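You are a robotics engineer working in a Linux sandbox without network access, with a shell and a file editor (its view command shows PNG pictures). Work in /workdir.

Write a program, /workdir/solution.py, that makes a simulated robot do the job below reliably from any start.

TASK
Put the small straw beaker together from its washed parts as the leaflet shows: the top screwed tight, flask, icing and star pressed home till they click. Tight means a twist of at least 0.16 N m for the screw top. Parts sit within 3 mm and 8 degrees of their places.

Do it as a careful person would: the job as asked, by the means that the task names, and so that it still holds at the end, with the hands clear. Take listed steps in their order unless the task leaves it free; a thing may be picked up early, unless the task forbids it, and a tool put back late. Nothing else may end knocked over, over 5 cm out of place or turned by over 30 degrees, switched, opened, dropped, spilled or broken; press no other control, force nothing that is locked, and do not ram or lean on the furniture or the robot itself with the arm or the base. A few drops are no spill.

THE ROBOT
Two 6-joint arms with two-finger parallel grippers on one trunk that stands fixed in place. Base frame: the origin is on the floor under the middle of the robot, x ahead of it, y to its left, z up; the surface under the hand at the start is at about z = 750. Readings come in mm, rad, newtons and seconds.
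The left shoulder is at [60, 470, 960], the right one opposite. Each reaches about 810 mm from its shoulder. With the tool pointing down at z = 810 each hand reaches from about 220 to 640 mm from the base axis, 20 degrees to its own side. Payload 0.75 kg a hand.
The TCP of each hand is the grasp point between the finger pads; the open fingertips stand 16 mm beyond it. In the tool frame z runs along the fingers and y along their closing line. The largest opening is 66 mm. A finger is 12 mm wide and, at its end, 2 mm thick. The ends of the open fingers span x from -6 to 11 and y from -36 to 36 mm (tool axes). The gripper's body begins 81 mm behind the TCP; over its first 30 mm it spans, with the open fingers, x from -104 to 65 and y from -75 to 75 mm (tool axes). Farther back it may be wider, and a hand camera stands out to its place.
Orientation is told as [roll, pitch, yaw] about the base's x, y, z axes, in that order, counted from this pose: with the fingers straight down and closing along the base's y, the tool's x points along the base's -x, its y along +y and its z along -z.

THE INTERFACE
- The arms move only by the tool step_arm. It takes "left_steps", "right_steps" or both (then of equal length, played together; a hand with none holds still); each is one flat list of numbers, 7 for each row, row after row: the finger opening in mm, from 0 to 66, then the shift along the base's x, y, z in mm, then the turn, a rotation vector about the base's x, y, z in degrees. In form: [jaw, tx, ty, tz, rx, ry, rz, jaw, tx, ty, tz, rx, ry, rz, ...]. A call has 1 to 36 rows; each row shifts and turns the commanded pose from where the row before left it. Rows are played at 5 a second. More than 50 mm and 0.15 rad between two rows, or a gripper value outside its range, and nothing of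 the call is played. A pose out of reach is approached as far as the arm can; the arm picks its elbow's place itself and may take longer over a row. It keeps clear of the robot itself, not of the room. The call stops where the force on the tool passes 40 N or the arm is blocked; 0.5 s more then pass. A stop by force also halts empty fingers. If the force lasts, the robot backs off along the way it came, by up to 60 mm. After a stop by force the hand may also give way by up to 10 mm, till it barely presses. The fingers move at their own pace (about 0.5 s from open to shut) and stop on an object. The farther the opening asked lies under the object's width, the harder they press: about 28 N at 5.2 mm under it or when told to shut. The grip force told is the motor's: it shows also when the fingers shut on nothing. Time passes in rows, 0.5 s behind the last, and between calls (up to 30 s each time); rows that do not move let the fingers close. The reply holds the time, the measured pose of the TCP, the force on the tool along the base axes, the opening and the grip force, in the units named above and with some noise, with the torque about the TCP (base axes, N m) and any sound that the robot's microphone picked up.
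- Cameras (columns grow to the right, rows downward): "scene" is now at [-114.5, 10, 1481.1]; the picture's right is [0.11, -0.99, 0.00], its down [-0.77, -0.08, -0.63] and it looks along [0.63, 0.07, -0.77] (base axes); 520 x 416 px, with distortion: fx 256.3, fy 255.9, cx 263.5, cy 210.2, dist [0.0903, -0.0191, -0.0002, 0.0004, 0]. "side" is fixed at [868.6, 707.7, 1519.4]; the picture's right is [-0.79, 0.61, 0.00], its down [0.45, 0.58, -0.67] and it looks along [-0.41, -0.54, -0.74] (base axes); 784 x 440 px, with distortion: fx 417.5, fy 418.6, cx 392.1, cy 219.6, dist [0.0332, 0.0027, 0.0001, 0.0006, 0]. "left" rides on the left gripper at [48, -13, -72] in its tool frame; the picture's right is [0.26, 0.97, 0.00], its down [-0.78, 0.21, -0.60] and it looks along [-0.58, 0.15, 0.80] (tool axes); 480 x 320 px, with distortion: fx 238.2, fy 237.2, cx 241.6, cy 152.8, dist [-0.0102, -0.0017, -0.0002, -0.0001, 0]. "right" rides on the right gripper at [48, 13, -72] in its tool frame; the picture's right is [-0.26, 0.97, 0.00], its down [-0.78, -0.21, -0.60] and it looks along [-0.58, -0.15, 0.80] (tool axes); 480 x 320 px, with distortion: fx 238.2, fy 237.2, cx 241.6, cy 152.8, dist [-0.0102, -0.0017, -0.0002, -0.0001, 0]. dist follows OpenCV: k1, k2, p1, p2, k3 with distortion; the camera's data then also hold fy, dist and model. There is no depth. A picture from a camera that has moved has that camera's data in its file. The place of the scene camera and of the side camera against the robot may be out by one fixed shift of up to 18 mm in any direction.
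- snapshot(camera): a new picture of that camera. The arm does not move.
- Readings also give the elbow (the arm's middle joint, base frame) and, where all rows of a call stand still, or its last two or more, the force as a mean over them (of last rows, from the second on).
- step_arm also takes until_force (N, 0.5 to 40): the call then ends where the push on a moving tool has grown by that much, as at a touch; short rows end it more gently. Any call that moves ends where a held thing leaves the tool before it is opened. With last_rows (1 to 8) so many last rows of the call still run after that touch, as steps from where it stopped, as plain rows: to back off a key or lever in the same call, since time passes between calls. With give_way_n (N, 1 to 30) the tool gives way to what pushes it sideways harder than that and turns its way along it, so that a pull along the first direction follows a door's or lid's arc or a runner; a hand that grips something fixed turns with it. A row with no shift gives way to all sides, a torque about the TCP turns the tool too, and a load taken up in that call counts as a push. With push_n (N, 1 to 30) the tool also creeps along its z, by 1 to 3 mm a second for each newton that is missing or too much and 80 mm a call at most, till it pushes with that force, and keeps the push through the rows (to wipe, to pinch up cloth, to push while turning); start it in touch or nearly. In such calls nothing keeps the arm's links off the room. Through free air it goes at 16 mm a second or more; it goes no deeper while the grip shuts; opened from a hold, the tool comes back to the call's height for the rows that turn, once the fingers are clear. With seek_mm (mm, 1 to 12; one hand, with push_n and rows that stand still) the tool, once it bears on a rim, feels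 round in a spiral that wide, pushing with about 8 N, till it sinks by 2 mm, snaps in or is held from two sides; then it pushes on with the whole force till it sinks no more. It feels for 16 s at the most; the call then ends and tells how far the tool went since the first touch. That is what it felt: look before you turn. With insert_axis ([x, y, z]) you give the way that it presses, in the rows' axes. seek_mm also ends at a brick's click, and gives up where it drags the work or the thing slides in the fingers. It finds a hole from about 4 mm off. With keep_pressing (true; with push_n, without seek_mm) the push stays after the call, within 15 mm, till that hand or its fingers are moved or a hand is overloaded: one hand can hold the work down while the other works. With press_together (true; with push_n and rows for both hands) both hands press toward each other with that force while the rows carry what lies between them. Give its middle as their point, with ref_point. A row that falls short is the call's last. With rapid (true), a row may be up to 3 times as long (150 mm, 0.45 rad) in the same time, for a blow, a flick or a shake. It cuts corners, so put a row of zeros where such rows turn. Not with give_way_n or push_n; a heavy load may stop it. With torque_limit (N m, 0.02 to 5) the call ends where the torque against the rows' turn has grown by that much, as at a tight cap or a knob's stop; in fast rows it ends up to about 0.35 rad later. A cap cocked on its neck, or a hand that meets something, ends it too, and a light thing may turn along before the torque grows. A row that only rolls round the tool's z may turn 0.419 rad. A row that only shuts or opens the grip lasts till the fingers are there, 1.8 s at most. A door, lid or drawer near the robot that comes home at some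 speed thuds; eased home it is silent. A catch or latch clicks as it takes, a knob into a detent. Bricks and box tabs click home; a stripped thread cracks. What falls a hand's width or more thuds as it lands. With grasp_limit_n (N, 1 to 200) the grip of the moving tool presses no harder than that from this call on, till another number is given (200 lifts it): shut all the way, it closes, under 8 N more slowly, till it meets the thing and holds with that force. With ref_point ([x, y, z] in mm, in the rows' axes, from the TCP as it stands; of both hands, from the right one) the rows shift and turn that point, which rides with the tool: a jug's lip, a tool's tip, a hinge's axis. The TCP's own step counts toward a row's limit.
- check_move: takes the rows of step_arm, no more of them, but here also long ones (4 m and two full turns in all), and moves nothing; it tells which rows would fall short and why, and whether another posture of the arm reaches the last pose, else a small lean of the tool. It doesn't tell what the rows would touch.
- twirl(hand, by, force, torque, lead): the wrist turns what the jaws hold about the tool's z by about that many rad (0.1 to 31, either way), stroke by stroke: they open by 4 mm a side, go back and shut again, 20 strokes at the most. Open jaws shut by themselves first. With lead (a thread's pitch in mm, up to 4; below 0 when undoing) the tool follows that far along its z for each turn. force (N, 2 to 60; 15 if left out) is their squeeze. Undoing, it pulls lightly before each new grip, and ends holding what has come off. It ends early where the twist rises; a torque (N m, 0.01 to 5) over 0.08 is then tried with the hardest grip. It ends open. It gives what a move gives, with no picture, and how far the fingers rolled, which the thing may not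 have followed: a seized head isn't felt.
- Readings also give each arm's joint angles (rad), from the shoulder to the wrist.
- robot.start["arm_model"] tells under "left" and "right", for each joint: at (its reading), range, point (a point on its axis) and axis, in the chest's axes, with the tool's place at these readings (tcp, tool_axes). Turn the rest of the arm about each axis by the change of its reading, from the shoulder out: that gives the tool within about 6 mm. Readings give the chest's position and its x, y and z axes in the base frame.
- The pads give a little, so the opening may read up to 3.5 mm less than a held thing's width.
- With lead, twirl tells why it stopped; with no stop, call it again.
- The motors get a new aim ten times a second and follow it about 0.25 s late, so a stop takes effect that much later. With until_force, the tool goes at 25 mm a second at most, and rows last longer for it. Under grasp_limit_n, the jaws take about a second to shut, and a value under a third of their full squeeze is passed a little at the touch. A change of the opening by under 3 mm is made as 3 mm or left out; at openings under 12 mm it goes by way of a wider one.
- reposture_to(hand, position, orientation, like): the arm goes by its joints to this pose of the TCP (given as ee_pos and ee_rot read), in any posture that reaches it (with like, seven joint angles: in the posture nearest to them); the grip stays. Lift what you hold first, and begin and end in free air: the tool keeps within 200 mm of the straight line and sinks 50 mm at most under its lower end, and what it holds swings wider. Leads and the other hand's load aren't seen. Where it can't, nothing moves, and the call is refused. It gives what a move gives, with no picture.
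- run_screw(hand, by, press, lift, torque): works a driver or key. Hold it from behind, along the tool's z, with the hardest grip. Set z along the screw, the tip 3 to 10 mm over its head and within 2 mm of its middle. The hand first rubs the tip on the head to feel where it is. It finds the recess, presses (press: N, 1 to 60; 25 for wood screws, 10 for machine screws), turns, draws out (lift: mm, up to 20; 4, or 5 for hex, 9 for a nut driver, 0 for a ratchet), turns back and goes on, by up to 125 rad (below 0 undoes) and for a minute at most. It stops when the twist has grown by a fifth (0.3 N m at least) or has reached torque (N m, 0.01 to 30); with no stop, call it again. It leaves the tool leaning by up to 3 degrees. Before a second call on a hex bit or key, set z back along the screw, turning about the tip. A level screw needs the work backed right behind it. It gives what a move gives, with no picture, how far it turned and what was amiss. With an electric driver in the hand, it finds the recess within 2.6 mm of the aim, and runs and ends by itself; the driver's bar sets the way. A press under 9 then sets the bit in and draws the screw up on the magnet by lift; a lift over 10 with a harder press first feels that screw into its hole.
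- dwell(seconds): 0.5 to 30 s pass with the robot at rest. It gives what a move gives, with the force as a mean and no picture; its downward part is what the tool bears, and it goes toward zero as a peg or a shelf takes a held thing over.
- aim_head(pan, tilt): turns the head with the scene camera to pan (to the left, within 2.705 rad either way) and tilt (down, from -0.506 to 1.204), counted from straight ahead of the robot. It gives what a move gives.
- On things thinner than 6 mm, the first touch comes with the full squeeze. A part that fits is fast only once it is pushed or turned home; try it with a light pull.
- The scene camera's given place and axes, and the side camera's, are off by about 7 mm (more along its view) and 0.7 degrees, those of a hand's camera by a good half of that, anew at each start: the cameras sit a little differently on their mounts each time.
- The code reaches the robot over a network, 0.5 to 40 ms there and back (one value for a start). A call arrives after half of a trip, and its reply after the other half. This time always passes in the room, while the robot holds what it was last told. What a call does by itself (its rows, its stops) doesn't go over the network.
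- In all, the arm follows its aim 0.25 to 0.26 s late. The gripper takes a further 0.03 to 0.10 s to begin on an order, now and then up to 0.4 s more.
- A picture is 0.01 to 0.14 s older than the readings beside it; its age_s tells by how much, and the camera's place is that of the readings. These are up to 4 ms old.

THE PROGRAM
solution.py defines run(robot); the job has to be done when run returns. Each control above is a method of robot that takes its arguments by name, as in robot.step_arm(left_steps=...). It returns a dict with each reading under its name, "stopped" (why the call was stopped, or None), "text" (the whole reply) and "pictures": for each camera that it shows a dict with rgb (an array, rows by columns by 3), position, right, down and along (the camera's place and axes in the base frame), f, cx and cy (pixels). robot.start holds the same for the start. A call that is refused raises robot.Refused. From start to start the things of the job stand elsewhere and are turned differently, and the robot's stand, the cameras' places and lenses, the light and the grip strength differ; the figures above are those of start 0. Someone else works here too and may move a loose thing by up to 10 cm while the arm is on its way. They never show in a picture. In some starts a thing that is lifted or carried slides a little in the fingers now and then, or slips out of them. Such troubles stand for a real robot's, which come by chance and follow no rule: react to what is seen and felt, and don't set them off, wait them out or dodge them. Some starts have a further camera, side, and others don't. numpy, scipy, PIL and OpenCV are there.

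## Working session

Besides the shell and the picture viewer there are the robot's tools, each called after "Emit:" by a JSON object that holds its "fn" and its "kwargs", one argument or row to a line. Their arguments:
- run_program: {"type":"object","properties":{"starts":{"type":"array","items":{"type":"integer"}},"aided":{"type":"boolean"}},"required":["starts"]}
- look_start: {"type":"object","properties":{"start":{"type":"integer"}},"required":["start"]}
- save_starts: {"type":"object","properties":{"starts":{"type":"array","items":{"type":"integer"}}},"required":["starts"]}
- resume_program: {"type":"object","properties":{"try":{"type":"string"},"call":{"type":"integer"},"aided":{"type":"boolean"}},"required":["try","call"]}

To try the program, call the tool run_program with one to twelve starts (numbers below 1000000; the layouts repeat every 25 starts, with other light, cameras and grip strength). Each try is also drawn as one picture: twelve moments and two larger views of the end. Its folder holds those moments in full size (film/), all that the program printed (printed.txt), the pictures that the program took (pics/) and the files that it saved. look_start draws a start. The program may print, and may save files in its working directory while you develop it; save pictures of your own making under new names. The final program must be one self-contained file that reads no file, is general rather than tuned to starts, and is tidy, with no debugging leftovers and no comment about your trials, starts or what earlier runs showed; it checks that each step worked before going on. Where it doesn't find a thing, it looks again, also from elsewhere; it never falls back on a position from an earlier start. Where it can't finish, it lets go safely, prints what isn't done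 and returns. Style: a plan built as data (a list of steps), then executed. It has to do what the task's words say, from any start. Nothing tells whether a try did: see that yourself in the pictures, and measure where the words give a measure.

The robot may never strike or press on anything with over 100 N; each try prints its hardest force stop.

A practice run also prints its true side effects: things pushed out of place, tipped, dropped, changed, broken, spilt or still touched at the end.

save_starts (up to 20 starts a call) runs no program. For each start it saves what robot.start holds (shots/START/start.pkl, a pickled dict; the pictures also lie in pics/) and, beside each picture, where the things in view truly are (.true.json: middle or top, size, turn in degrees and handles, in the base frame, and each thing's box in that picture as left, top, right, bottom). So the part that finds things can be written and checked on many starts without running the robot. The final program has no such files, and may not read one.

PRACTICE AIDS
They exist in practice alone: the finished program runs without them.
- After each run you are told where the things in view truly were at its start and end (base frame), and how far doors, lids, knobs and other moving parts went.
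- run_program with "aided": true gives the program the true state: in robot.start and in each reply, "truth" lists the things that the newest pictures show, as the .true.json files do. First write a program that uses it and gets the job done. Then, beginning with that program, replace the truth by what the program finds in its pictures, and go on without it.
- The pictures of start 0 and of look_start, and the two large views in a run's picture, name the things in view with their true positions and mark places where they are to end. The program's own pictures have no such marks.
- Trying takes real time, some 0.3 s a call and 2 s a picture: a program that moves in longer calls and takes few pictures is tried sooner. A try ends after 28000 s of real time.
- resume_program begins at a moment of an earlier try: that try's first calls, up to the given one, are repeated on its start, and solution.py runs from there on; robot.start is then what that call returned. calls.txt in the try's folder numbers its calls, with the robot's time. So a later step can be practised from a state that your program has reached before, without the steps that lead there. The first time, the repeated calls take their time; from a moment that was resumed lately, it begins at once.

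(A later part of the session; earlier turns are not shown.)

```bash
cd /workdir && sed -n 361,720p src/g_job.py
```

```text
        grip, way = move.hold.grip, way_in(tool)
        arm.jaw = move.opening
        arm.glide(backed_off(tool, grip.depth + 14), way, grip.pad, within=0.9)
        if arm.glide(tool, way, grip.pad, within=1.2, pace=6) > 3:
            raise Setback("the fingers met something on their way")
        arm.set_jaw(0, grip.squeeze)
        note(f" shut {arm.posture.width} force {self.rig.reading[arm.hand + '_gripper_force']} at {arm.miss(tool, grip.pad, way)[:2]}")  #dbg
        if abs(arm.posture.width - grip.width) > 6 or arm.posture.width < 0.8:
            raise Setback("the fingers missed")

    def pinch(self, arm, tool, move):
        """Takes the seal by the top of its wall: the inner fingertip slides off the peg's edge into the gap."""
        pad = move.hold.grip.pad
        arm.jaw = 13
        arm.glide(shifted(tool, 4 * Z), -Z, pad, within=0.7)
        on_peg = arm.glide(shifted(tool, -4.7 * Z), -Z, pad, within=1, pace=2.5, feel=4)
        arm.set_jaw(5)
        for depth in (2, 1.5) if on_peg or self.things["seal"].centre[2] > TABLE + 16 else (1,):
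            arm.nudge(pad, -depth * Z)
        arm.set_jaw(0)
        note(f" pinched {arm.posture.width} at {arm.miss(tool, pad, -Z)[:2]}")  #dbg
        if not 1 < arm.posture.width < 6:
            raise Setback("the fingers missed")

    def pick(self, step):
        """Takes up the step's part, or one that is in its way; gives the move."""
        move, tool = self.approach(step)
        arm, part = move.arm, move.part
        (self.pinch if part.name == "seal" else self.close_on)(arm, tool, move)
        arm.held, arm.hold = Body(part, inverse(arm.pose) @ tool @ move.hold.pose, HELD, arm.hand), move.hold
        del self.things[part.name]
        self.lift(arm)
        self.rig.clicks = self.presses = 0
        self.look_in_hand(arm)
        return move

    def lift(self, arm):
        """Raises the held part straight up till it is off whatever it stands on or in."""
        own, others = apply(arm.held_pose, arm.held.part.cloud), Room(self.clouds()).points
        within = cKDTree(own[:, :2]).query(others[:, :2], distance_upper_bound=8)[0] < 8
        height = np.clip(others[within, 2].max(initial=0) - own[:, 2].min() + 9, 14, 130)
        arm.glide(shifted(arm.pose, height * Z), Z, arm.hold.grip.pad, within=4, pace=10, feel=18)
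        arm.follow([arm.raised(arm.aim, 30)], pace=15, rest=1)

    def choose_place(self, arm, places, rise):
        hold = Hold(arm.hold.grip, arm.held.pose)
        return best_place(arm, arm.held.part, hold, places, rise, Room(self.clouds()), -2)[1]

    def set_down(self, arm, places=()):
        """Puts what the hand holds on the table: in the best of the places, or else anywhere free."""
        place = self.choose_place(arm, places, 30)
        if place is None:
            place = self.choose_place(arm, [(0, pose) for pose in self.spare_poses(arm.held.part)], 30)
        if place is None:
            raise Setback(f"the {arm.held.part.name} cannot be laid down as it is held")
        self.travel(arm, arm.solve(shifted(place, 45 * Z) @ inverse(arm.held.pose)))
        self.look_in_hand(arm)
        arm.glide(shifted(place, -1.5 * Z) @ inverse(arm.held.pose), -Z, arm.hold.grip.pad, within=3, pace=12, feel=5)
        self.let_go(arm)

    def let_go(self, arm, slides=0.0):
        """Opens the fingers where the part is and backs away from it."""
        body = Body(arm.held.part, shifted(arm.held_pose, -slides * Z))
        self.things[body.part.name], arm.held = body, None
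        extras = (5,) if arm.hold.grip.corner else (5, 8, 14, 24)
        arm.set_jaw(best_opening(arm, arm.joints, arm.hold.grip.width, Room(self.clouds()), extras)[0])
        arm.back_away()

    def line_up(self, arm, step):
        """Measures the held part and the beaker together, from two sides with the free hand's camera."""
        onto = self.things[step.onto].pose
        lowered = arm.cloud() - (arm.held_pose[2, 3] - onto[2, 3] - step.seat - step.slides) * Z
        views = self.look_at(self.other(arm), apply(onto, step.gate * Z) + 8 * Z, 26, keep_clear=[lowered])
        views.append(self.rig.view(arm.hand))
        before, held = dict(self.things), arm.held
        seen = self.measure_beaker(views)
        if seen[step.part] < 0.55:
            arm.held = held
            self.look_in_hand(arm)
            seen = self.measure_beaker(views)
        if seen["beaker"] < 0.45:
            self.things = before
            self.find_beaker()
            raise Setback("the beaker was not where it had been")
        if seen[step.part] < 0.4:
            self.set_down(arm)
            raise Setback(f"the {step.part} could not be made out in the fingers")

    def insert(self, arm, step):
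        """Brings the held part over the beaker and lowers it to its seat; gives the tool's pose for that."""
        places, rise = self.places(step)
        place = self.choose_place(arm, places, rise)
        if place is None:
            self.set_down(arm, self.stopovers(step.part, places, rise))
            raise Setback(f"the {step.part} sat too badly in the fingers")
        self.travel(arm, arm.solve(shifted(place, (rise + 14) * Z) @ inverse(arm.held.pose)))
        arm.glide(shifted(place, rise * Z) @ inverse(arm.held.pose), -Z, arm.held.pose[:3, 3], within=2)
        for attempt in range(4):
            self.line_up(arm, step)
            places, rise = self.places(step)
            place = min((pose for _, pose in places), key=lambda pose: angle_between(pose[:3, 0], place[:3, 0]))
            if not step.in_line:
                place = frame(place[:3, 3], swing(arm.held_pose[:3, 2], Z) @ arm.held_pose[:3, :3])
            foot, travel = arm.held.pose[:3, 3], step.gate - step.seat - step.slides
            seated = place @ inverse(arm.held.pose)
            arm.glide(shifted(seated, (travel + 3) * Z), -Z, foot, within=0.4, pace=10)
            left = arm.glide(shifted(seated, max(travel - 4, 0) * Z), -Z, foot, within=0.7 if step.slides else 1.5, pace=2, feel=5)
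            if left == 0 and (step.finish == "screw" or not step.slides):
                arm.glide(shifted(seated, -1 * Z), -Z, foot, within=2.5, pace=10, feel=6)
            left = arm.miss(seated, foot, -Z)[0]
            note(f" {step.part} attempt {attempt}: {left:.1f} of {travel:.1f} left; {arm.miss(seated, foot, -Z)[1].round(1)}")  #dbg
            peek(self, self.other(arm).hand, 'in')  #dbg
            if left < max(min(travel - 2.5, 6), 2):
                return seated
            arm.glide(shifted(seated, (rise + 10) * Z), Z, foot, within=3, pace=8, feel=20)
            arm.glide(shifted(seated, rise * Z), -Z, foot, within=2)
        self.set_down(arm)
        raise Setback(f"the {step.part} did not go onto the {step.onto}")

    def put_on(self, step):
        """Gets the step's part from wherever it is into its place, and lets go of it."""
        arm = next((arm for arm in self.arms if arm.held), None)
        if arm and arm.held.part.name != step.part:
            self.set_down(arm)
            raise Setback("another part was still in the hand")
        for _ in range(4):
            if not (arm and arm.held):
                move = self.pick(step)
                arm = move.arm
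                if move.stopovers:
                    self.set_down(arm, move.stopovers)
        if arm.held is None:
            raise Setback(f"the {step.part} still lies badly")
        if step.onto is None:
            self.set_down(arm, self.places(step)[0])
            return self.inspect(step, [self.rig.view(arm.hand)])
        seated = self.insert(arm, step)
        if step.finish == "click":
            arm.press(seated, arm.held.pose[:3, 3], 26)
        self.let_go(arm, step.slides if step.finish != "screw" else 0)
        return self.inspect(step, self.glance(arm))

    # ---- checking and finishing

    def misfit(self, step):
        """How far the part is over its seat and off its axis, and by how many degrees it leans and is turned."""
        own = self.things[step.part].pose
        onto = self.things[step.onto].pose if step.onto else frame(own[:3, 3] * [1, 1, 0] + TABLE * Z)
        pose = inverse(onto) @ own
        turned = wrap(heading(own[:, 0]) - heading(self.things["collar"].pose[:, 0]), np.pi) if step.in_line else 0
        return pose[2, 3] - step.seat, np.hypot(*pose[:2, 3]), angle_between(pose[:3, 2], Z) / DEG, abs(turned) / DEG

    def threaded(self, step):
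        """Whether the part is on the beaker's axis, if perhaps not yet all the way down."""
        if step.part not in self.things:
            return False
        high, off, lean, turned = self.misfit(step)
        if step.onto is None:
            spots, own = self.building_spots(), self.things[step.part].pose[:3, 3]
            return lean < 5 and any(cost < spots[0][0] + 0.5 and np.linalg.norm(spot - own) < 14 for cost, spot in spots)
        return -4 < high < step.gate - step.seat + 2 and off < 4 and lean < 14 and (turned < 5 or self.rig.clicks > 0)

    def seated(self, step):
        high, off, lean, _ = self.misfit(step)
        return self.threaded(step) and high < (1.3 if step.finish == "square" else 2.0) and off < 2.6 and lean < 5

    def inspect(self, step, views):
        """Measures where the step's part is on the beaker; looks closer and longer if it is not plainly seated."""
        before = dict(self.things)
        seen = self.measure_beaker(views, step.part)
        note(f"misfit {step.part} {np.round(self.misfit(step), 1)} support {seen[step.part]:.2f}")  #dbg
        if seen[step.part] < 0.55 or not (self.seated(step) or step.finish == "screw" and self.threaded(step)):
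            self.things = before
            self.lose(step.part)
            if not self.find_on_beaker(step):
                raise Setback(f"the {step.part} is not seen on the beaker")

    def find_on_beaker(self, step):
        """Looks for a part at all heights over its seat; tells whether it was found."""
        before, part, tried = self.things, PARTS[step.part], []
        last = self.last_seen.get(step.part, np.eye(4))
        seat = frame(apply(before[step.onto].pose, step.seat * Z) if step.onto else last[:3, 3], turn(heading(last[:, 0]) * Z))
        heights = np.arange(0, step.gate - step.seat + 6, 8)
        point = apply(seat, part.mesh.vertices[:, 2].max() * Z)
        views = self.look_at(self.nearest_free_arm(point), point, 26, keep_clear=[apply(seat, part.sparse + high * Z) for high in heights])
        for high in heights:
            self.things = {**before, step.part: Body(part, shifted(seat, high * Z))}
            tried.append((self.measure_beaker(views, step.part)[step.part], self.things))
            if tried[-1][0] > 0.7:
                break
        agreed, things = max(tried, key=lambda entry: entry[0])
        self.things = things; note(f"misfit {step.part} {np.round(self.misfit(step), 1)} closer look {agreed:.2f}")  #dbg
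        self.things = things if agreed > 0.4 else before
        return agreed > 0.4

    def search(self, step):
        """Finds a lost part again: on the beaker first if it was lost over it, and else on the table first."""
        ways = [lambda: self.look_for(step.part), lambda: step.onto and self.find_on_beaker(step)]
        if step.onto and np.linalg.norm((self.last_seen.get(step.part, 0) - self.things[step.onto].pose)[:2, 3]) < 30:
            ways.reverse()
        if not any(way() for way in ways):
            raise Setback(f"the {step.part} is nowhere to be seen")

    def press_home(self, step):
        """Presses the part down with the fingertips, set on it either side of its axis."""
        body = self.things[step.part]
        crown = body.part.crown
        move = best_grasp(self.arms, body, [crown], self.clouds(step.part))
        if move is None:
            raise Setback(f"no hand can press on the {step.part}")
        arm, upright = move.arm, frame(rotation=swing(body.pose[:3, 2], Z) @ body.pose[:3, :3])
        arm.jaw = OPEN
        self.travel(arm, arm.solve(shifted(body.pose @ inverse(move.hold.pose), 45 * Z)))
        self.measure_beaker(self.glance(arm), step.part)
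        tool = shifted(upright, self.things[step.part].pose[:3, 3]) @ inverse(move.hold.pose)
        seated = shifted(tool, -(self.misfit(step)[0] + 3) * Z)
        arm.jaw = crown.width
        arm.glide(shifted(tool, 14 * Z), -Z, crown.pad, within=1)
        arm.glide(shifted(seated, -2 * Z), -Z, crown.pad, within=1.2, pace=5)
        arm.press(seated, crown.pad, 30 if step.finish == "click" else 5)
        self.presses += 1
        arm.glide(shifted(tool, 20 * Z), Z, crown.pad, within=3, pace=8, feel=20)
        arm.jaw = OPEN
        arm.follow([arm.raised(arm.aim, 35)], pace=15, rest=2)
        return arm

    def square_up(self, step):
        """Shuts the fingers round the seal and the flange under it, one way and across, to centre the one on the other."""
        seat = apply(self.things[step.onto].pose, step.seat * Z)
        arm, first = min(itertools.product(self.arms, np.arange(0, 360, 15) * DEG), key=lambda way: sum(
            strain(way[0].solve(frame(seat + 40 * Z, tool_rotation(way[1] + across)))) for across in (0, np.pi / 2)))
        for yaw in (first, first + np.pi / 2):
            rotation = tool_rotation(yaw)
            arm.jaw = OPEN
            self.travel(arm, arm.solve(frame(seat + 55 * Z, rotation)))
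            self.measure_beaker(self.glance(arm), step.part)
            seat = apply(self.things[step.onto].pose, step.seat * Z)
            tool = frame(seat - rotation @ [FINGER_MIDDLE, 0, FINGER_TIP - 3], rotation)
            arm.jaw = 54
            arm.glide(shifted(tool, 12 * Z), -Z, within=1.5)
            arm.glide(tool, -Z, within=1.2, pace=5)
            arm.set_jaw(0, 6)
            peek(self, OTHER[arm.hand], 'sq'); note(f"square {arm.posture.width}")  #dbg
            arm.set_jaw(54)
            arm.back_away()
        return arm

    def screw(self, step):
        """One hand steadies the flask while the other, upright over the top, twirls it tight."""
        top, flask = self.things[step.part], self.things["flask"]
        options = []
        for turner in self.arms:
            tools = [frame(apply(top.pose, TWIRL_HEIGHT * Z), tool_rotation(yaw * DEG)) for yaw in range(0, 360, 10)]
            tool = min(tools, key=lambda tool: strain(turner.solve(tool)))
            if strain(turner.solve(shifted(tool, 50 * Z))) < np.inf:
                sweep = [turner.cloud(turner.solve(tool) + roll * np.eye(6)[5]) for roll in np.linspace(-3, 3, 9)]
                move = best_grasp([self.other(turner)], flask, STEADYING, [*self.clouds("flask"), *sweep])
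                if move:
                    options.append((move.cost + strain(turner.solve(tool)), turner, tool, move))
        if not options:
            raise Setback("the hands cannot get at the top and the flask together")
        _, turner, tool, move = min(options, key=lambda option: option[0])
        holder = move.arm
        note(f"screw {turner.hand} holder cost {move.cost:.1f} z {(flask.pose @ inverse(move.hold.pose))[:3, 2].round(2)} open {move.opening}")  #dbg
        turner.jaw = holder.jaw = OPEN
        self.travel(holder, holder.solve(backed_off(flask.pose @ inverse(move.hold.pose), 70)))
        holder.steadying = True
        self.travel(turner, turner.solve(shifted(tool, 50 * Z)))
        self.measure_beaker(self.glance(holder), step.part)
        self.close_on(holder, steadied(self.things["flask"], flask.pose) @ inverse(move.hold.pose), move)
        self.measure_beaker(self.glance(turner), step.part)
        tool = frame(apply(self.things[step.part].pose, TWIRL_HEIGHT * Z), tool[:3, :3])
        turner.glide(shifted(tool, 20 * Z), -Z, within=0.8)
        turner.glide(tool, -Z, within=0.8, pace=6)
        for _ in range(5):
            reply = self.rig.call("twirl", hand=turner.hand, by=6.0, force=20, torque=0.3, lead=3)
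            note(f"twirled {reply['stopped']} w {turner.posture.width} {turner.miss(tool, np.zeros(3), -Z)} F {turner.force} {holder.force} q {np.degrees(turner.joints).round()} T {reply[turner.hand + '_wrist_torque']}")  #dbg
            self.tight = "rose to the torque" in f"{reply['stopped']} {reply['text']}"
            if self.tight or reply["stopped"]:
                break
        turner.aim = turner.joints
        turner.set_jaw(OPEN)
        turner.back_away()
        turner.settle()
        holder.set_jaw(OPEN)
        holder.steadying = False
        holder.back_away()
        return turner

    def done(self, step):
        finished = {"click": self.rig.clicks > 0 or self.presses > 2, "screw": self.tight}
        return self.seated(step) and finished.get(step.finish, True)

    def carry_out(self, step):
        """One go at a step, from wherever its part is now; ends with the part checked in its place."""
        if not self.things:
            self.survey()
            save_state(self, "surveyed")  #dbg
        if step.part not in self.things and not any(arm.held for arm in self.arms):
            self.search(step)
        if not self.threaded(step):
            self.put_on(step)
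        if self.threaded(step) and not self.done(step) and step.onto:
            arm = {"screw": self.screw, "square": self.square_up}.get(step.finish, self.press_home)(step)
            self.inspect(step, self.glance(arm))
        if not self.done(step):
            raise Setback(f"the {step.part} is not home")
        self.built[step.part] = self.built.get(step.onto, 0) + step.seat

    def recover(self, setback):
        """Gets the hands out of whatever they were in the middle of."""
        for arm in self.arms:
            arm.steadying = False
            if arm.held and (isinstance(setback, Slip) and setback.arm is arm or arm.posture.width < 0.8):
                self.last_seen[arm.held.part.name] = arm.held_pose
                arm.held = None
        for arm in sorted(self.arms, key=lambda arm: arm.pose[2, 2]):
            if Room(self.clouds()).gap(arm, arm.joints, arm.posture.width, arm.load) < 15:
                if arm.held:
                    self.lift(arm)
                else:
                    arm.set_jaw(min(arm.posture.width + 12, OPEN))
                    arm.back_away()
            arm.settle()

    def achieve(self, step):
        """Takes the step, again if need be; tells whether it was done."""
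        for _ in range(ATTEMPTS):
            try:
                if self.setback:
                    setback, self.setback = self.setback, None
                    self.recover(setback)
                self.carry_out(step)
                return True
            except Setback as setback:
                print(f"{step.part}: {setback}")
                note(f"SETBACK {step.part}: {setback}"); save_state(self, f"setback{DBG['calls']}")  #dbg
                self.setback = setback
        return False

    def withdraw(self):
        """Lays down whatever is still held and takes the hands away."""
        for arm in self.arms:
            try:
                if arm.held:
                    self.set_down(arm)
                arm.jaw = arm.jaw if arm.held else OPEN
                self.park(arm)
            except Setback as setback:
                print(f"the {arm.hand} hand stays where it is: {setback}")


def run(robot):
    job = Job(robot)
    for step in PLAN:
        if not job.achieve(step):
            break
    job.withdraw()
    missing = [step.part for step in PLAN if step.part not in job.built]
    print("Not done: " + ", ".join(missing) if missing else "The beaker is put together.")
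```

```bash
cd /workdir && cat dev/k.sh dev/n.sh dev/m.sh dev/build.py dev/hooks.py dev/run_dev.py dev/x_hull.py dev/off.py dev/ed.py dev/pt.sh; ls runs | tail -20
```

```text
#!/bin/bash
# usage: k.sh run-pattern [from] [to]   key lines
d=$(ls -d /workdir/runs/${1:-0}* | tail -1); echo $d; grep -E "^[0-9]+ (pick|SETBACK|misfit|screw|square|twirled|== [a-z]+ |Trace| [a-z]+ attempt| shut| pinched|  >> (heard|stopped))" $d/notes.txt | awk -v t=${2:-0} -v u=${3:-99999} '$1>=t && $1<=u' | sed 's/np.float64//g; s/array//g; s/  */ /g; s/ direct True//; s/ tool z.*//; s/ force [0-9.]* at.*//; s/ at ((.*//; s/ w [0-9.]* ((.*//; s/stopped in row.*hand): //; s/; the commanded.*//; s/ cpu [0-9]*//' | sed -E 's/([0-9]\.[0-9][0-9])[0-9]+/\1/g; s/^[0-9]+ (shut|pinched|misfit|>>|[a-z]+ attempt|twirled|square)/\1/' | cut -c1-110 | awk '{ if ($2=="==" || $2=="SETBACK") printf "\n%s", $0; else printf " | %s", $0 } END {print ""}'
#!/bin/bash
# usage: n.sh [run-dir-pattern] [from-time] [count] [extra grep -v pattern]
d=$(ls -d /workdir/runs/${1:-0}* | tail -1); echo $d; grep -vE "glide ahead|guess |landmark|  parts |truth |${4:-zzzz}" $d/notes.txt | grep -v '^ ' | awk -v t=${2:-0} '$1>=t' | sed 's/np.float64//g; s/array//g; s/  */ /g' | sed -E 's/([0-9]\.[0-9][0-9])[0-9]+/\1/g' | cut -c1-190 | head -${3:-60}
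#!/bin/bash
# usage: m.sh cols scale [glob] [run pattern]
d=$(ls -d /workdir/runs/${4:-0}* | tail -1); rm -f /workdir/view/a.png; python /workdir/dev/mont.py /workdir/view/a.png $1 $2 $(eval ls $d/${3:-m*}.jpg)
import sys,glob,re
src=''.join(open(f).read() for f in sorted(glob.glob('/workdir/src/*.py')))
if sys.argv[1:2]==['final']:
    src=''.join(l for l in src.splitlines(True) if '#dbg' not in l)
else:
    stop=sys.argv[1] if len(sys.argv)>1 else 'None'; res=repr('/workdir/runs/'+sys.argv[2]) if len(sys.argv)>2 and sys.argv[2]!='-' else 'None'
    src+=open('/workdir/dev/hooks.py').read()+f'STOP={stop}\nRESUME={res}\n'+open('/workdir/dev/run_dev.py').read()
    if len(sys.argv)>3: src+=open(sys.argv[3]).read()
open('/workdir/solution.py','w').write(src); compile(src,'s','exec'); print(len(src.splitlines()),'lines')
if len(sys.argv)>2 and sys.argv[2]!='-':
    import pickle; print('resume at call',pickle.load(open('/workdir/runs/'+sys.argv[2],'rb')).get('calls'))


# ---------------------------------------------------------------- development hooks
import pickle, time, os, traceback
NAMES=dict(boot='boot',band='band',collar='collar',sieve='sieve',seal='seal',straw='straw',loop='loop',flask='flask',top='screw top',icing='icing',star='star',board='board',leaflet='leaflet')
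DBG=dict(t=0,views=[],truth={},n=0,notes=None,calls=0,cpu=time.process_time(),t0=time.time())
def note(text):
    if DBG['notes'] is None: DBG['notes']=open('notes.txt','w')
    DBG['notes'].write(f"{DBG['t']:.0f} {text}\n"); DBG['notes'].flush()
def take_truth(reply):
    for t in reply.get('truth') or []:
        for n in NAMES:
            if NAMES[n] in t['name']: DBG['truth'][n]=t
def log_reply(reply,rig=None,args={}):
    for h,a in rig.arms.items():
        if h+'_steps' in args:
            with open('joints.pkl','ab') as f: pickle.dump((h,reply['t'],a.aim,a.posture.pose,a.joints,a.force,reply[h+'_wrist_torque'],len(args[h+'_steps'])//7),f)
    DBG['t']=reply['t']; DBG['calls']+=1; take_truth(reply)
    for line in reply['text'].split('\n'):
        if not line.startswith(('t:','left_','right_','left joints al','right joints al','chest','head ','stops so')) and line.strip(): note('  >> '+line[:300])
def log_view(rig,hand,reply):
    take_truth(reply); DBG['calls']+=reply is not rig.robot.start
    P=dict(reply['pictures'][hand]); P['rgb']=cv2.imencode('.png',P['rgb'])[1]
    with open('views.pkl','ab') as f: pickle.dump((hand,P,{k:v for k,v in rig.reading.items() if k not in('pictures','truth')},dict(DBG['truth'])),f)
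    DBG['n']+=1
def home_of(n,t):
    c=np.array(t['centre']); yaw=t['yaw']*DEG; R=turn(yaw*Z)
    if n=='leaflet': return frame([*(c-96.5*R[:,1])[:2],750],R)
    if n=='board': return frame([c[0],c[1],750],R)
    if n=='flask' and t['tilt']>45: R=R@turn(np.pi/2*Y)
    else: R=R@turn(t['tilt']*DEG*X)
    return frame(c-R@PARTS[n].mesh.centre,R)
def overlay(view,matches,s=2):
    im=cv2.resize((255*np.clip(view.rgb/255,0,1)**.75).astype(np.uint8)[:,:,::-1],None,fx=s,fy=s,interpolation=cv2.INTER_CUBIC)
    for m in matches:
        if m.view is not view or not len(m.points): continue
        px=view.project(apply(view.sees(m.body),m.points)); r=m.misses()
        for p,w,e,o in zip(px,m.weights,r,m.outer):
            c=((0,255,0) if o else (255,255,0)) if abs(e)<1 and w>.25 else (0,0,255)
            cv2.circle(im,tuple(((p+.5)*s*8-4).astype(int)),7,c,-1,cv2.LINE_AA,3)
    return im
def describe(job,b):
    P=job.rig.arms[b.hand].pose@b.pose if b.hand else b.pose; t=DBG['truth'].get(b.part.name)
    return f"{b.part.name} at {P[:3,3].round(1)} tilt {angle_between(P[:3,2],Z)/DEG:.1f} d {b.x[:3].round(1)} {(b.x[3:6]/DEG).round(1)} sq {b.x[6]:.2f}"+(f" true-est {(t['centre']-apply(P,b.part.mesh.centre)).round(1)} tilt {t['tilt']}" if t else '')
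def sketch(job,views,matches,bodies):
    for k,v in enumerate(views): cv2.imwrite(f"m{DBG['n']:03d}_{k}_{bodies[0].part.name}.jpg",overlay(v,matches))
    for b in [b for b in bodies if b.part.name not in list(job.built)[1:-1]]: note(f"  m{DBG['n']:03d} {support(matches,b):.2f} {describe(job,b)}")
    if len(bodies)>2: note('  parts '+' '.join(f"{b.part.name} {support(matches,b):.2f} {b.x[:3].round(1)}" for b in bodies if b.part.name in list(job.built)[1:]))
def peek(job,hand,tag):
    v=job.rig.view(hand); cv2.imwrite(f"m{DBG['n']:03d}_{tag}.jpg",overlay(v,[]))
    note('  truth '+'; '.join(f"{n} {t['centre']} {t['tilt']}° {t['foot_top_z']}" for n,t in DBG['truth'].items() if n in list(job.built)[-1:]+[a.held.part.name for a in job.arms if a.held]))
def save_state(job,name):
    S=dict(calls=DBG['calls'],clicks=job.rig.clicks,tight=job.tight,last_seen=job.last_seen,built=dict(job.built),things={n:b.pose for n,b in job.things.items()},arms=[(a.calibration.x.copy(),a.calibration.told_mount,a.aim,a.jaw) for a in job.arms],truth=dict(DBG['truth']),held=[a.held and (a.held.part.name,a.held.pose,a.held.x[6],[*a.held.part.grips,*a.held.part.shifting].index(a.hold.grip)) for a in job.arms],reading={k:v for k,v in job.rig.reading.items() if k not in('pictures','truth')})
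    pickle.dump(S,open(f'state_{name}.pkl','wb')); note(f"== {name} call {DBG['calls']} cpu {time.process_time()-DBG['cpu']:.0f} real {time.time()-DBG['t0']:.0f}")
def load_job(robot,path):
    S=pickle.load(open(path,'rb')); job=Job.__new__(Job); rig=job.rig=Rig.__new__(Rig); rig.robot,rig.reading,rig.clicks=robot,robot.start,S.get('clicks',0); job.rounds=itertools.count(); job.tight,job.presses,job.setback,job.last_seen=S.get('tight',False),0,None,S.get('last_seen',{})
    if 'left_ee_pos' not in rig.reading: rig.reading=robot.dwell(seconds=.5)
    rig.arms={h:Arm(rig,h) for h in HANDS}; job.arms=list(rig.arms.values())
    for a,(x,m,aim,jaw) in zip(job.arms,S['arms']): a.calibration.x[:]=x; a.calibration.told_mount=m; a.aim=aim; a.jaw=jaw; a.slack=np.zeros(6)
    DBG['calls']=S.get('calls',0); job.built={}
    for st in PLAN[:len(S['built'])]: job.built[st.part]=job.built.get(st.onto,0)+st.seat
    pass; job.things={n:Body(PARTS[n],P) for n,P in S['things'].items()}; DBG['truth']=S['truth']
    for a,h in zip(job.arms,S.get('held',())):
        if h: a.held=Body(PARTS[h[0]],h[1],HELD,a.hand,h[2]); a.hold=Hold([*PARTS[h[0]].grips,*PARTS[h[0]].shifting][h[3]],h[1])
    return job

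def run(robot):
    try:
        if RESUME: job=load_job(robot,RESUME)
        else: job=Job(robot)
        for step in PLAN[len(job.built):STOP]:
            save_state(job,step.part)
            if not job.achieve(step): break
        save_state(job,'end')
        if STOP is None: job.withdraw()
        print('built',len(job.built),'t',DBG['t'])
    except Exception:
        note(traceback.format_exc()); save_state(job,'fail'); print(traceback.format_exc()[-400:])

def run(robot):
    job=load_job(robot,RESUME); arm=job.arms[0]; job.park(job.arms[1]); rows=[]; room=Room(job.clouds())
    for roll,lean in ((0,0),(0,45),(0,55),(0,70),(0,90),(45,60),(-45,60),(90,50),(90,80),(135,50),(-135,50),(180,45),(180,65)):
        try:
            arm.jaw=48; opts=[]
            for yaw,x,y in itertools.product(range(-180,180,15),(420,500,580,660),(560,630,700)):
                R=tool_rotation(yaw*DEG,lean*DEG)@turn(roll*DEG*Z); model=(hand_corners(48)@-R[2]).max(); tool=frame((x,y,TABLE+model),R)
                s=max(strain(arm.solve(shifted(tool,h*Z))) for h in (-30,30))
                if s<np.inf: opts.append((s,yaw,x,y,tool))
            tool=next(o[4] for o in sorted(opts,key=lambda o:o[:4]) if room.tree.query(apply(o[4],HAND_PIECES[0].sparse))[0].min()>45 and room.tree.query(o[4][:3,3])[0]>80)
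            job.travel(arm,arm.solve(shifted(tool,30*Z))); arm.glide(shifted(tool,6*Z),-Z,within=3)
            left=arm.glide(shifted(tool,-50*Z),-Z,within=6,pace=3,feel=6)
            P=arm.pose; n=-P[2,:3]; rows.append((roll,lean,n,P[2,3]-TABLE)); 
            print(roll,lean,P[:2,3].round(),n.round(2),f'height {P[2,3]-TABLE:.1f} model {(hand_corners(48)@n).max():.1f} left {left:.0f}')
            arm.glide(shifted(tool,25*Z),Z,within=6,feel=20)
        except (Setback,StopIteration) as e: print(roll,lean,repr(e)); job.recover(e)
    pickle.dump(rows,open('hull.pkl','wb'))
from core import *
exec(open('/workdir/dev/hooks.py').read())
def note(t): print(t)
class R: pass
def offline(run,name):
    import glob
    d=sorted(glob.glob(f'/workdir/runs/{run}*'))[-1]
    S=pickle.load(open(f'{d}/state_{name}.pkl','rb')); r=R(); r.start=S.get('reading') or load_views(os.path.basename(d))[-1][2]; r.Refused=Exception
    return load_job(r,f'{d}/state_{name}.pkl')
def sub(f,a,b,n=1):
    f='/workdir/'+f; s=open(f).read(); assert a in s,(f,a); open(f,'w').write(s.replace(a,b) if n==0 else s.replace(a,b,n))
#!/bin/bash
cd /workdir; a=(); b=(); i=0; for s in "$@"; do if ((i%2)); then b+=($s); else a+=($s); fi; i=$((i+1)); done
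python dev/plantest.py ${a[@]} > /tmp/a.txt 2>&1 & python dev/plantest.py ${b[@]} > /tmp/b.txt 2>&1; wait; cat /tmp/a.txt /tmp/b.txt | sort -s -n -k1,1
036_start104
036_start105
036_start106
036_start107
036_start108
036_start109
036_start110
036_start111
036_start112
036_start113
036_start114
037_start110
038_start101
038_start102
038_start104
039_start110
040_start102
040_start103
040_start105
040_start123
```

```bash
cd /workdir && dev/k.sh 040_start103 | cut -c1-200 | head -120
```

```text
/workdir/runs/040_start103

0 == boot call 0 real 1
42 == surveyed call 26 real 106 | 42 pick boot left cost 3.8 lean 0 open 32 | shut 5.8 | misfit boot [0.9 0. 0.7 0. ] support 0.87
108 == flask call 62 real 180 | 108 pick flask left cost 3.7 lean -50 open 66.0 | shut 50.8 | flask attempt 0: 3.9 of 30.3 left; [1.1 1.3 0. ] | >> heard: snap | misfit flask [2.1 0.5 0.5 0. ] support
190 == band call 131 real 287 | 190 pick band left cost 0.7 lean 0 open 27 | shut 2.2 | band attempt 0: 4.3 of 7.7 left; [0.2 0.1 0. ] | misfit band [1.9 0.7 1. 0. ] support 0.80
246 == collar call 185 real 367 | 246 pick straw right cost 7.0 direct False lean -60 open 31 | shut 5.8 | 330 pick collar right cost 9.0 direct False lean 60 open 22.4 | shut 8.6 | 403 pick collar ri
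511 == sieve call 379 real 811 | 511 pick sieve left cost 0.7 lean 10 open 65 | shut 40.3 | sieve attempt 0: 4.0 of 95.2 left; [-1.5 2.6 0. ] | misfit sieve [-0.2 1.3 0.2 0. ] support 0.87
585 == seal call 449 real 917 | 585 pick seal right cost 2.0 lean 30 open 17.5 | pinched 2.2 | seal attempt 0: 1.3 of 0.9 left; [-0.3 -2.1 0. ] | misfit seal [-0.6 0.8 0.2 0. ] support 0.86
662 == top call 526 real 1060 | 662 pick top left cost 1.7 lean 20 open 66.0 | shut 53.6 | top attempt 0: 0.2 of 17.2 left; [-0.8 -0.2 0. ] | misfit top [6. 0.8 0.6 0. ] support 0.84 | 733 screw left 
848 == straw call 646 real 1670 | 848 pick straw right cost 5.8 lean 50 open 15 | shut 5.8 | straw attempt 0: 0.7 of 106.5 left; [-0.9 -4.3 0. ] | misfit straw [0.3 1.8 0.9 0. ] support 0.84
944 == loop call 748 real 1829 | 944 pick loop right cost 1.6 lean 20 open 54 | shut 29.5 | loop attempt 0: -1.2 of 11.6 left; [ 0.1 -0. 0. ] | misfit loop [0.5 0.3 0.6 0.2] support 0.93
1004 == icing call 803 real 1912 | 1004 pick icing left cost 2.7 lean 0 open 66.0 | shut 49.0 | icing attempt 0: 1.5 of 25.0 left; [-0.7 0.3 0. ] | >> heard: snap | misfit icing [0.4 0.8 0.2 0. ] supp
1078 == star call 872 real 2056 | 1078 pick star right cost 6.8 lean 70 open 64 | shut 38.5 | star attempt 0: 0.5 of 20.0 left; [-0.4 -2.5 0. ] | >> heard: snap | misfit star [-0.6 1.7 0.4 2.2] suppor
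1164 == end call 958 real 2205
```

```bash
cd /workdir && for r in 102 105 123; do dev/k.sh 040_start$r | fold -w 230; done
```

```text
/workdir/runs/040_start102

0 == boot call 0 real 2
40 == surveyed call 26 real 100 | 40 pick boot left cost 0.9 lean 0 open 32 | shut 6.7 | misfit boot [2.2 0. 0.5 0. ] support 0.75 | misfit boot [0.1 0. 0.2 0. ] closer look 0.80
120 == flask call 70 real 192 | 120 pick flask left cost 11.3 direct False lean 120 open 66.0 | shut 50.2 | 199 pick flask left cost 2.9 lean 50 open 66.0 | shut 49.9 | flask attempt 0: 4.1 of 30.3 left; [-0.9 0.5 0. ] | >> heard:
 snap | misfit flask [2.5 1.5 0.5 0. ] support 0.65 | misfit flask [0.8 0.8 0.6 0. ] closer look 0.71
278 == band call 188 real 461 | 278 pick band left cost 0.8 lean 0 open 27 | shut 2.3 | band attempt 0: 4.0 of 7.7 left; [-0.6 -0.3 0. ] | misfit band [1.6 1.7 1.3 0. ] support 0.77
339 == collar call 244 real 543 | 339 pick collar right cost 2.1 lean 30 open 66.0 | shut 55.1 | collar attempt 0: 8.9 of 23.5 left; [-0.8 -0.4 0. ]
410 SETBACK collar: the beaker was not where it had been | collar attempt 0: 0.5 of 23.5 left; [-1.1 -0.7 0. ] | misfit collar [0.7 1.1 0.8 0. ] support 0.91
452 == sieve call 358 real 726 | 452 pick sieve left cost 1.0 lean 20 open 65 | shut 39.7 | sieve attempt 0: 64.2 of 95.2 left; [-4.7 -2.2 0. ]
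543 SETBACK sieve: the beaker is not seen standing
568 SETBACK sieve: the beaker is not seen standing | sieve attempt 0: 9.2 of 95.2 left; [-0.7 1.7 0. ] | sieve attempt 1: 9.6 of 95.2 left; [-0.5 6.5 0. ] | sieve attempt 2: 69.0 of 95.2 left; [ 1.1 -0.7 0. ] | sieve attempt 3: 64
.9 of 95.2 left; [-4.6 -4.6 0. ]
736 SETBACK sieve: the sieve did not go onto the flask | 737 pick sieve left cost 1.0 lean 20 open 65 | shut 39.1 | sieve attempt 0: 3.4 of 95.2 left; [-1.5 3.7 0. ] | misfit sieve [-0.6 2.5 1.4 0. ] support 0.71
827 == seal call 751 real 1390 | 827 pick seal left cost 1.9 lean 30 open 27.5 | >> the force on the tool passed its limit at 40 N (the readings are from after the stop)
847 SETBACK seal: the left arm was stopped: the force on the tool passed its limit at 40 N (the readings are f | 854 pick seal left cost 1.8 lean 30 open 27.5 | pinched 2.0 | seal attempt 0: -0.1 of 0.9 left; [0. 0.1 0. ] | misfit
 seal [-0.2 0.7 0.6 0. ] support 0.90
902 == top call 835 real 1500 | 902 pick top left cost 1.3 lean 10 open 66.0 | shut 53.4 | top attempt 0: -0.3 of 17.2 left; [0.2 0.8 0. ] | misfit top [5.8 1. 0.3 0. ] support 0.83 | 973 screw right holder cost 6.6 z [ 0.03 -0.94
 -0.35] open 66.0 | shut 50.5 | twirled None | twirled None | >> stopped: the twist at the wrist rose to the torque asked for | twirled the twist at the wrist rose to the torque asked for | misfit top [-0.9 0.8 0.2 0. ] support 0.
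84
1093 == straw call 963 real 2172 | 1093 pick straw right cost 0.7 lean 10 open 31 | shut 5.8 | straw attempt 0: 0.5 of 106.5 left; [-0. -0.9 0. ] | misfit straw [0. 0.3 0.3 0. ] support 0.82
1163 == loop call 1033 real 2288 | 1163 pick loop right cost 0.9 lean 10 open 54 | shut 29.3 | loop attempt 0: -0.8 of 11.6 left; [-0.1 0. 0. ] | misfit loop [1.2 0.4 1.3 0.3] support 0.86
1225 == icing call 1091 real 2379 | 1225 pick icing left cost 5.4 lean 10 open 66.0 | shut 50.2 | icing attempt 0: 1.9 of 25.0 left; [-1. 3.6 0. ] | >> heard: snap | misfit icing [-1.3 3. 1.5 0. ] support 0.24 | misfit icing [0.1 
0.1 0.3 0. ] closer look 0.76
1323 == star call 1178 real 2564 | 1323 pick star left cost 8.3 direct False lean 120 open 54 | shut 38.6 | 1385 pick star left cost 3.5 lean 50 open 64 | shut 38.6 | star attempt 0: 0.6 of 20.0 left; [-0.9 3.7 0. ] | >> heard: sn
ap | misfit star [-0.1 1.5 0.2 1.9] support 0.93
1463 == end call 1304 real 2794
/workdir/runs/040_start105

0 == boot call 0 real 2
41 == surveyed call 26 real 107 | 41 pick boot left cost 0.9 lean 0 open 32 | shut 6.5 | misfit boot [0.9 0. 0.3 0. ] support 0.83
114 == flask call 64 real 199 | 114 pick flask left cost 2.8 lean -30 open 66.0 | shut 50.9 | >> the held thing left the tool
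137 SETBACK flask: the left arm was stopped: the held thing left the tool | 146 pick flask left cost 4.5 direct False lean 60 open 66.0 | shut 50.2 | >> heard: thud | 226 pick flask left cost 0.9 lean 0 open 66.0 | 240 pick flask 
left cost 0.9 lean 0 open 66.0 | shut 50.7 | flask attempt 0: 2.6 of 30.3 left; [-0.8 0.7 0. ] | >> heard: snap | misfit flask [1.4 0.1 0.4 0. ] support 0.85
305 == band call 214 real 522 | 305 pick band left cost 0.8 lean 0 open 27 | shut 2.9 | band attempt 0: 3.7 of 7.7 left; [-0.1 -0.1 0. ] | misfit band [5.3 0.5 0.9 0. ] support 0.08 | misfit band [55.8 0.9 4.8 0. ] closer look 0.7
6 | misfit band [54.3 0.6 6.6 0. ] support 0.07 | misfit band [-0.5 0.9 0.6 0. ] closer look 0.90
432 == collar call 329 real 685 | 432 pick collar right cost 1.5 lean 10 open 66.0 | shut 54.5 | collar attempt 0: 0.9 of 23.5 left; [-0.9 -1.5 0. ] | misfit collar [2. 0. 0.3 0. ] support 0.86 | misfit collar [1. 0.7 0.3 0. ] clo
ser look 0.87
514 == sieve call 393 real 811 | 514 pick sieve left cost 0.8 lean 10 open 65 | shut 39.1 | sieve attempt 0: 64.0 of 95.2 left; [4.2 1.5 0. ]
608 SETBACK sieve: the beaker is not seen standing
632 SETBACK sieve: the beaker was not where it had been | sieve attempt 0: 9.0 of 95.2 left; [-0. -0.2 0. ] | sieve attempt 1: 9.5 of 95.2 left; [-1.7 2.6 0. ] | sieve attempt 2: 9.5 of 95.2 left; [-1.5 0.9 0. ] | sieve attempt 3:
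 9.2 of 95.2 left; [-3.6 2.3 0. ]
823 SETBACK sieve: the sieve did not go onto the flask | 825 pick sieve left cost 0.8 lean 10 open 65 | shut 40.1 | sieve attempt 0: -0.5 of 95.2 left; [-1.5 3.6 0. ] | misfit sieve [-1.1 2.4 0.4 0. ] support 0.81
897 == seal call 781 real 1552 | 897 pick seal right cost 2.2 lean 30 open 17.5 | pinched 0.0
932 SETBACK seal: the fingers missed | 941 pick seal right cost 2.3 lean 30 open 17.5 | 948 pick seal left cost 5.0 lean 30 open 27.5 | pinched 3.2 | seal attempt 0: 0.1 of 0.9 left; [-0.5 0.4 0. ] | misfit seal [-0.3 4.3 6.7 0. ]
 support 0.43 | misfit seal [ 2.5 4.8 12.9 0. ] closer look 0.83
1021 SETBACK seal: the seal is not home | 1024 pick seal right cost 1.4 lean 30 open 27.5 | pinched 2.7 | seal attempt 0: 1.5 of 0.9 left; [-1.3 -4.7 0. ] | misfit seal [-0.3 0.5 0.2 0. ] support 0.83
1104 == top call 980 real 1952 | 1104 pick top left cost 1.3 lean 10 open 66.0 | shut 53.6 | >> the held thing left the tool
1129 SETBACK top: the left arm was stopped: the held thing left the tool | 1136 pick top left cost 1.3 lean 10 open 66.0 | shut 53.8 | top attempt 0: -0.3 of 17.2 left; [-0.4 0. 0. ] | misfit top [6.2 0.7 0.3 0. ] support 0.94 | 1
209 screw left holder cost 5.8 z [-0.12 0.94 -0.33] open 66.0 | shut 50.4 | twirled None | twirled None | >> stopped: the twist at the wrist rose to the torque asked for | twirled the twist at the wrist rose to the torque asked fo
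r | misfit top [-0.7 0.8 0.8 0. ] support 0.86
1357 == straw call 1133 real 2813 | 1357 pick straw right cost 1.0 lean 20 open 31 | shut 5.3 | straw attempt 0: 0.6 of 106.5 left; [-1.8 -4. 0. ] | misfit straw [0.2 1.8 1. 0. ] support 0.80
1434 == loop call 1209 real 2968 | 1434 pick loop right cost 1.3 lean 10 open 54 | shut 29.4 | loop attempt 0: -0.6 of 11.6 left; [ 0.3 -0.5 0. ] | misfit loop [0.3 0.7 0.3 0.1] support 0.90
1498 == icing call 1269 real 3090 | 1498 pick icing left cost 2.8 lean 0 open 66.0 | shut 50.0 | icing attempt 0: 0.5 of 25.0 left; [-0.3 0.1 0. ] | >> heard: snap | misfit icing [0.1 0.5 0.8 0. ] support 0.90
1575 == star call 1337 real 3299 | 1575 pick star right cost 10.1 direct False lean -65 open 64 | shut 31.0
1617 SETBACK star: the fingers missed | 1626 pick star right cost 9.1 direct False lean -65 open 54 | shut 30.8
1657 SETBACK star: the fingers missed | 1665 pick star right cost 9.1 direct False lean -60 open 48 | shut 30.6
1696 SETBACK star: the fingers missed | 1705 pick star right cost 10.2 direct False lean -60 open 48 | shut 31.0
1740 SETBACK star: the fingers missed | 1747 pick star right cost 10.8 direct False lean 65 open 66.0 | shut 55.9 | 1803 pick star right cost 6.1 lean 50 open 64 | shut 38.6 | star attempt 0: 0.3 of 20.0 left; [-0.5 -3.6 0. ] | >>
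 heard: snap | misfit star [-1.5 0.4 0.5 0.5] support 0.82
1876 == end call 1556 real 3772
/workdir/runs/040_start123

0 == boot call 0 real 1
40 == surveyed call 26 real 102 | 40 pick boot left cost 0.8 lean 0 open 32 | shut 6.5 | misfit boot [-0. 0. 0.3 0. ] support 0.79
108 == flask call 67 real 181 | 108 pick flask left cost 6.4 lean 80 open 66.0 | shut 50.2 | flask attempt 0: 3.0 of 30.3 left; [0.7 1.4 0. ] | >> heard: snap | misfit flask [2.6 2.5 1.3 0. ] support 0.61 | misfit flask [-0.4 1. 0
.4 0. ] closer look 0.60
186 == band call 136 real 291 | 186 pick band left cost 0.8 lean 0 open 27 | shut 2.3 | band attempt 0: 1.8 of 7.7 left; [-0.3 0.3 0. ] | misfit band [1.4 0.9 0.2 0. ] support 0.70
248 == collar call 195 real 388 | 248 pick collar left cost 1.8 lean 20 open 66.0 | shut 54.7 | collar attempt 0: -0.5 of 23.5 left; [-0.2 0.6 0. ] | misfit collar [-0.4 1. 0.1 0. ] support 0.88
321 == sieve call 273 real 490 | 321 pick sieve left cost 0.8 lean 10 open 65 | shut 39.1 | sieve attempt 0: 66.8 of 95.2 left; [-1.8 -1.5 0. ] | sieve attempt 1: 68.1 of 95.2 left; [-2.1 -1.4 0. ] | sieve attempt 2: 10.4 of 95.2 
left; [-0.1 1.3 0. ] | sieve attempt 3: 60.8 of 95.2 left; [-2.5 -1.3 0. ]
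535 SETBACK sieve: the sieve did not go onto the flask | 537 pick sieve left cost 0.9 lean 10 open 65 | shut 39.5
584 SETBACK sieve: the beaker is not seen standing
608 SETBACK sieve: the beaker is not seen standing
640 SETBACK sieve: the beaker is not seen standing
666 SETBACK sieve: the beaker is not seen standing
697 SETBACK sieve: the beaker is not seen standing
722 SETBACK sieve: the beaker is not seen standing
722 == end call 621 real 1197
```

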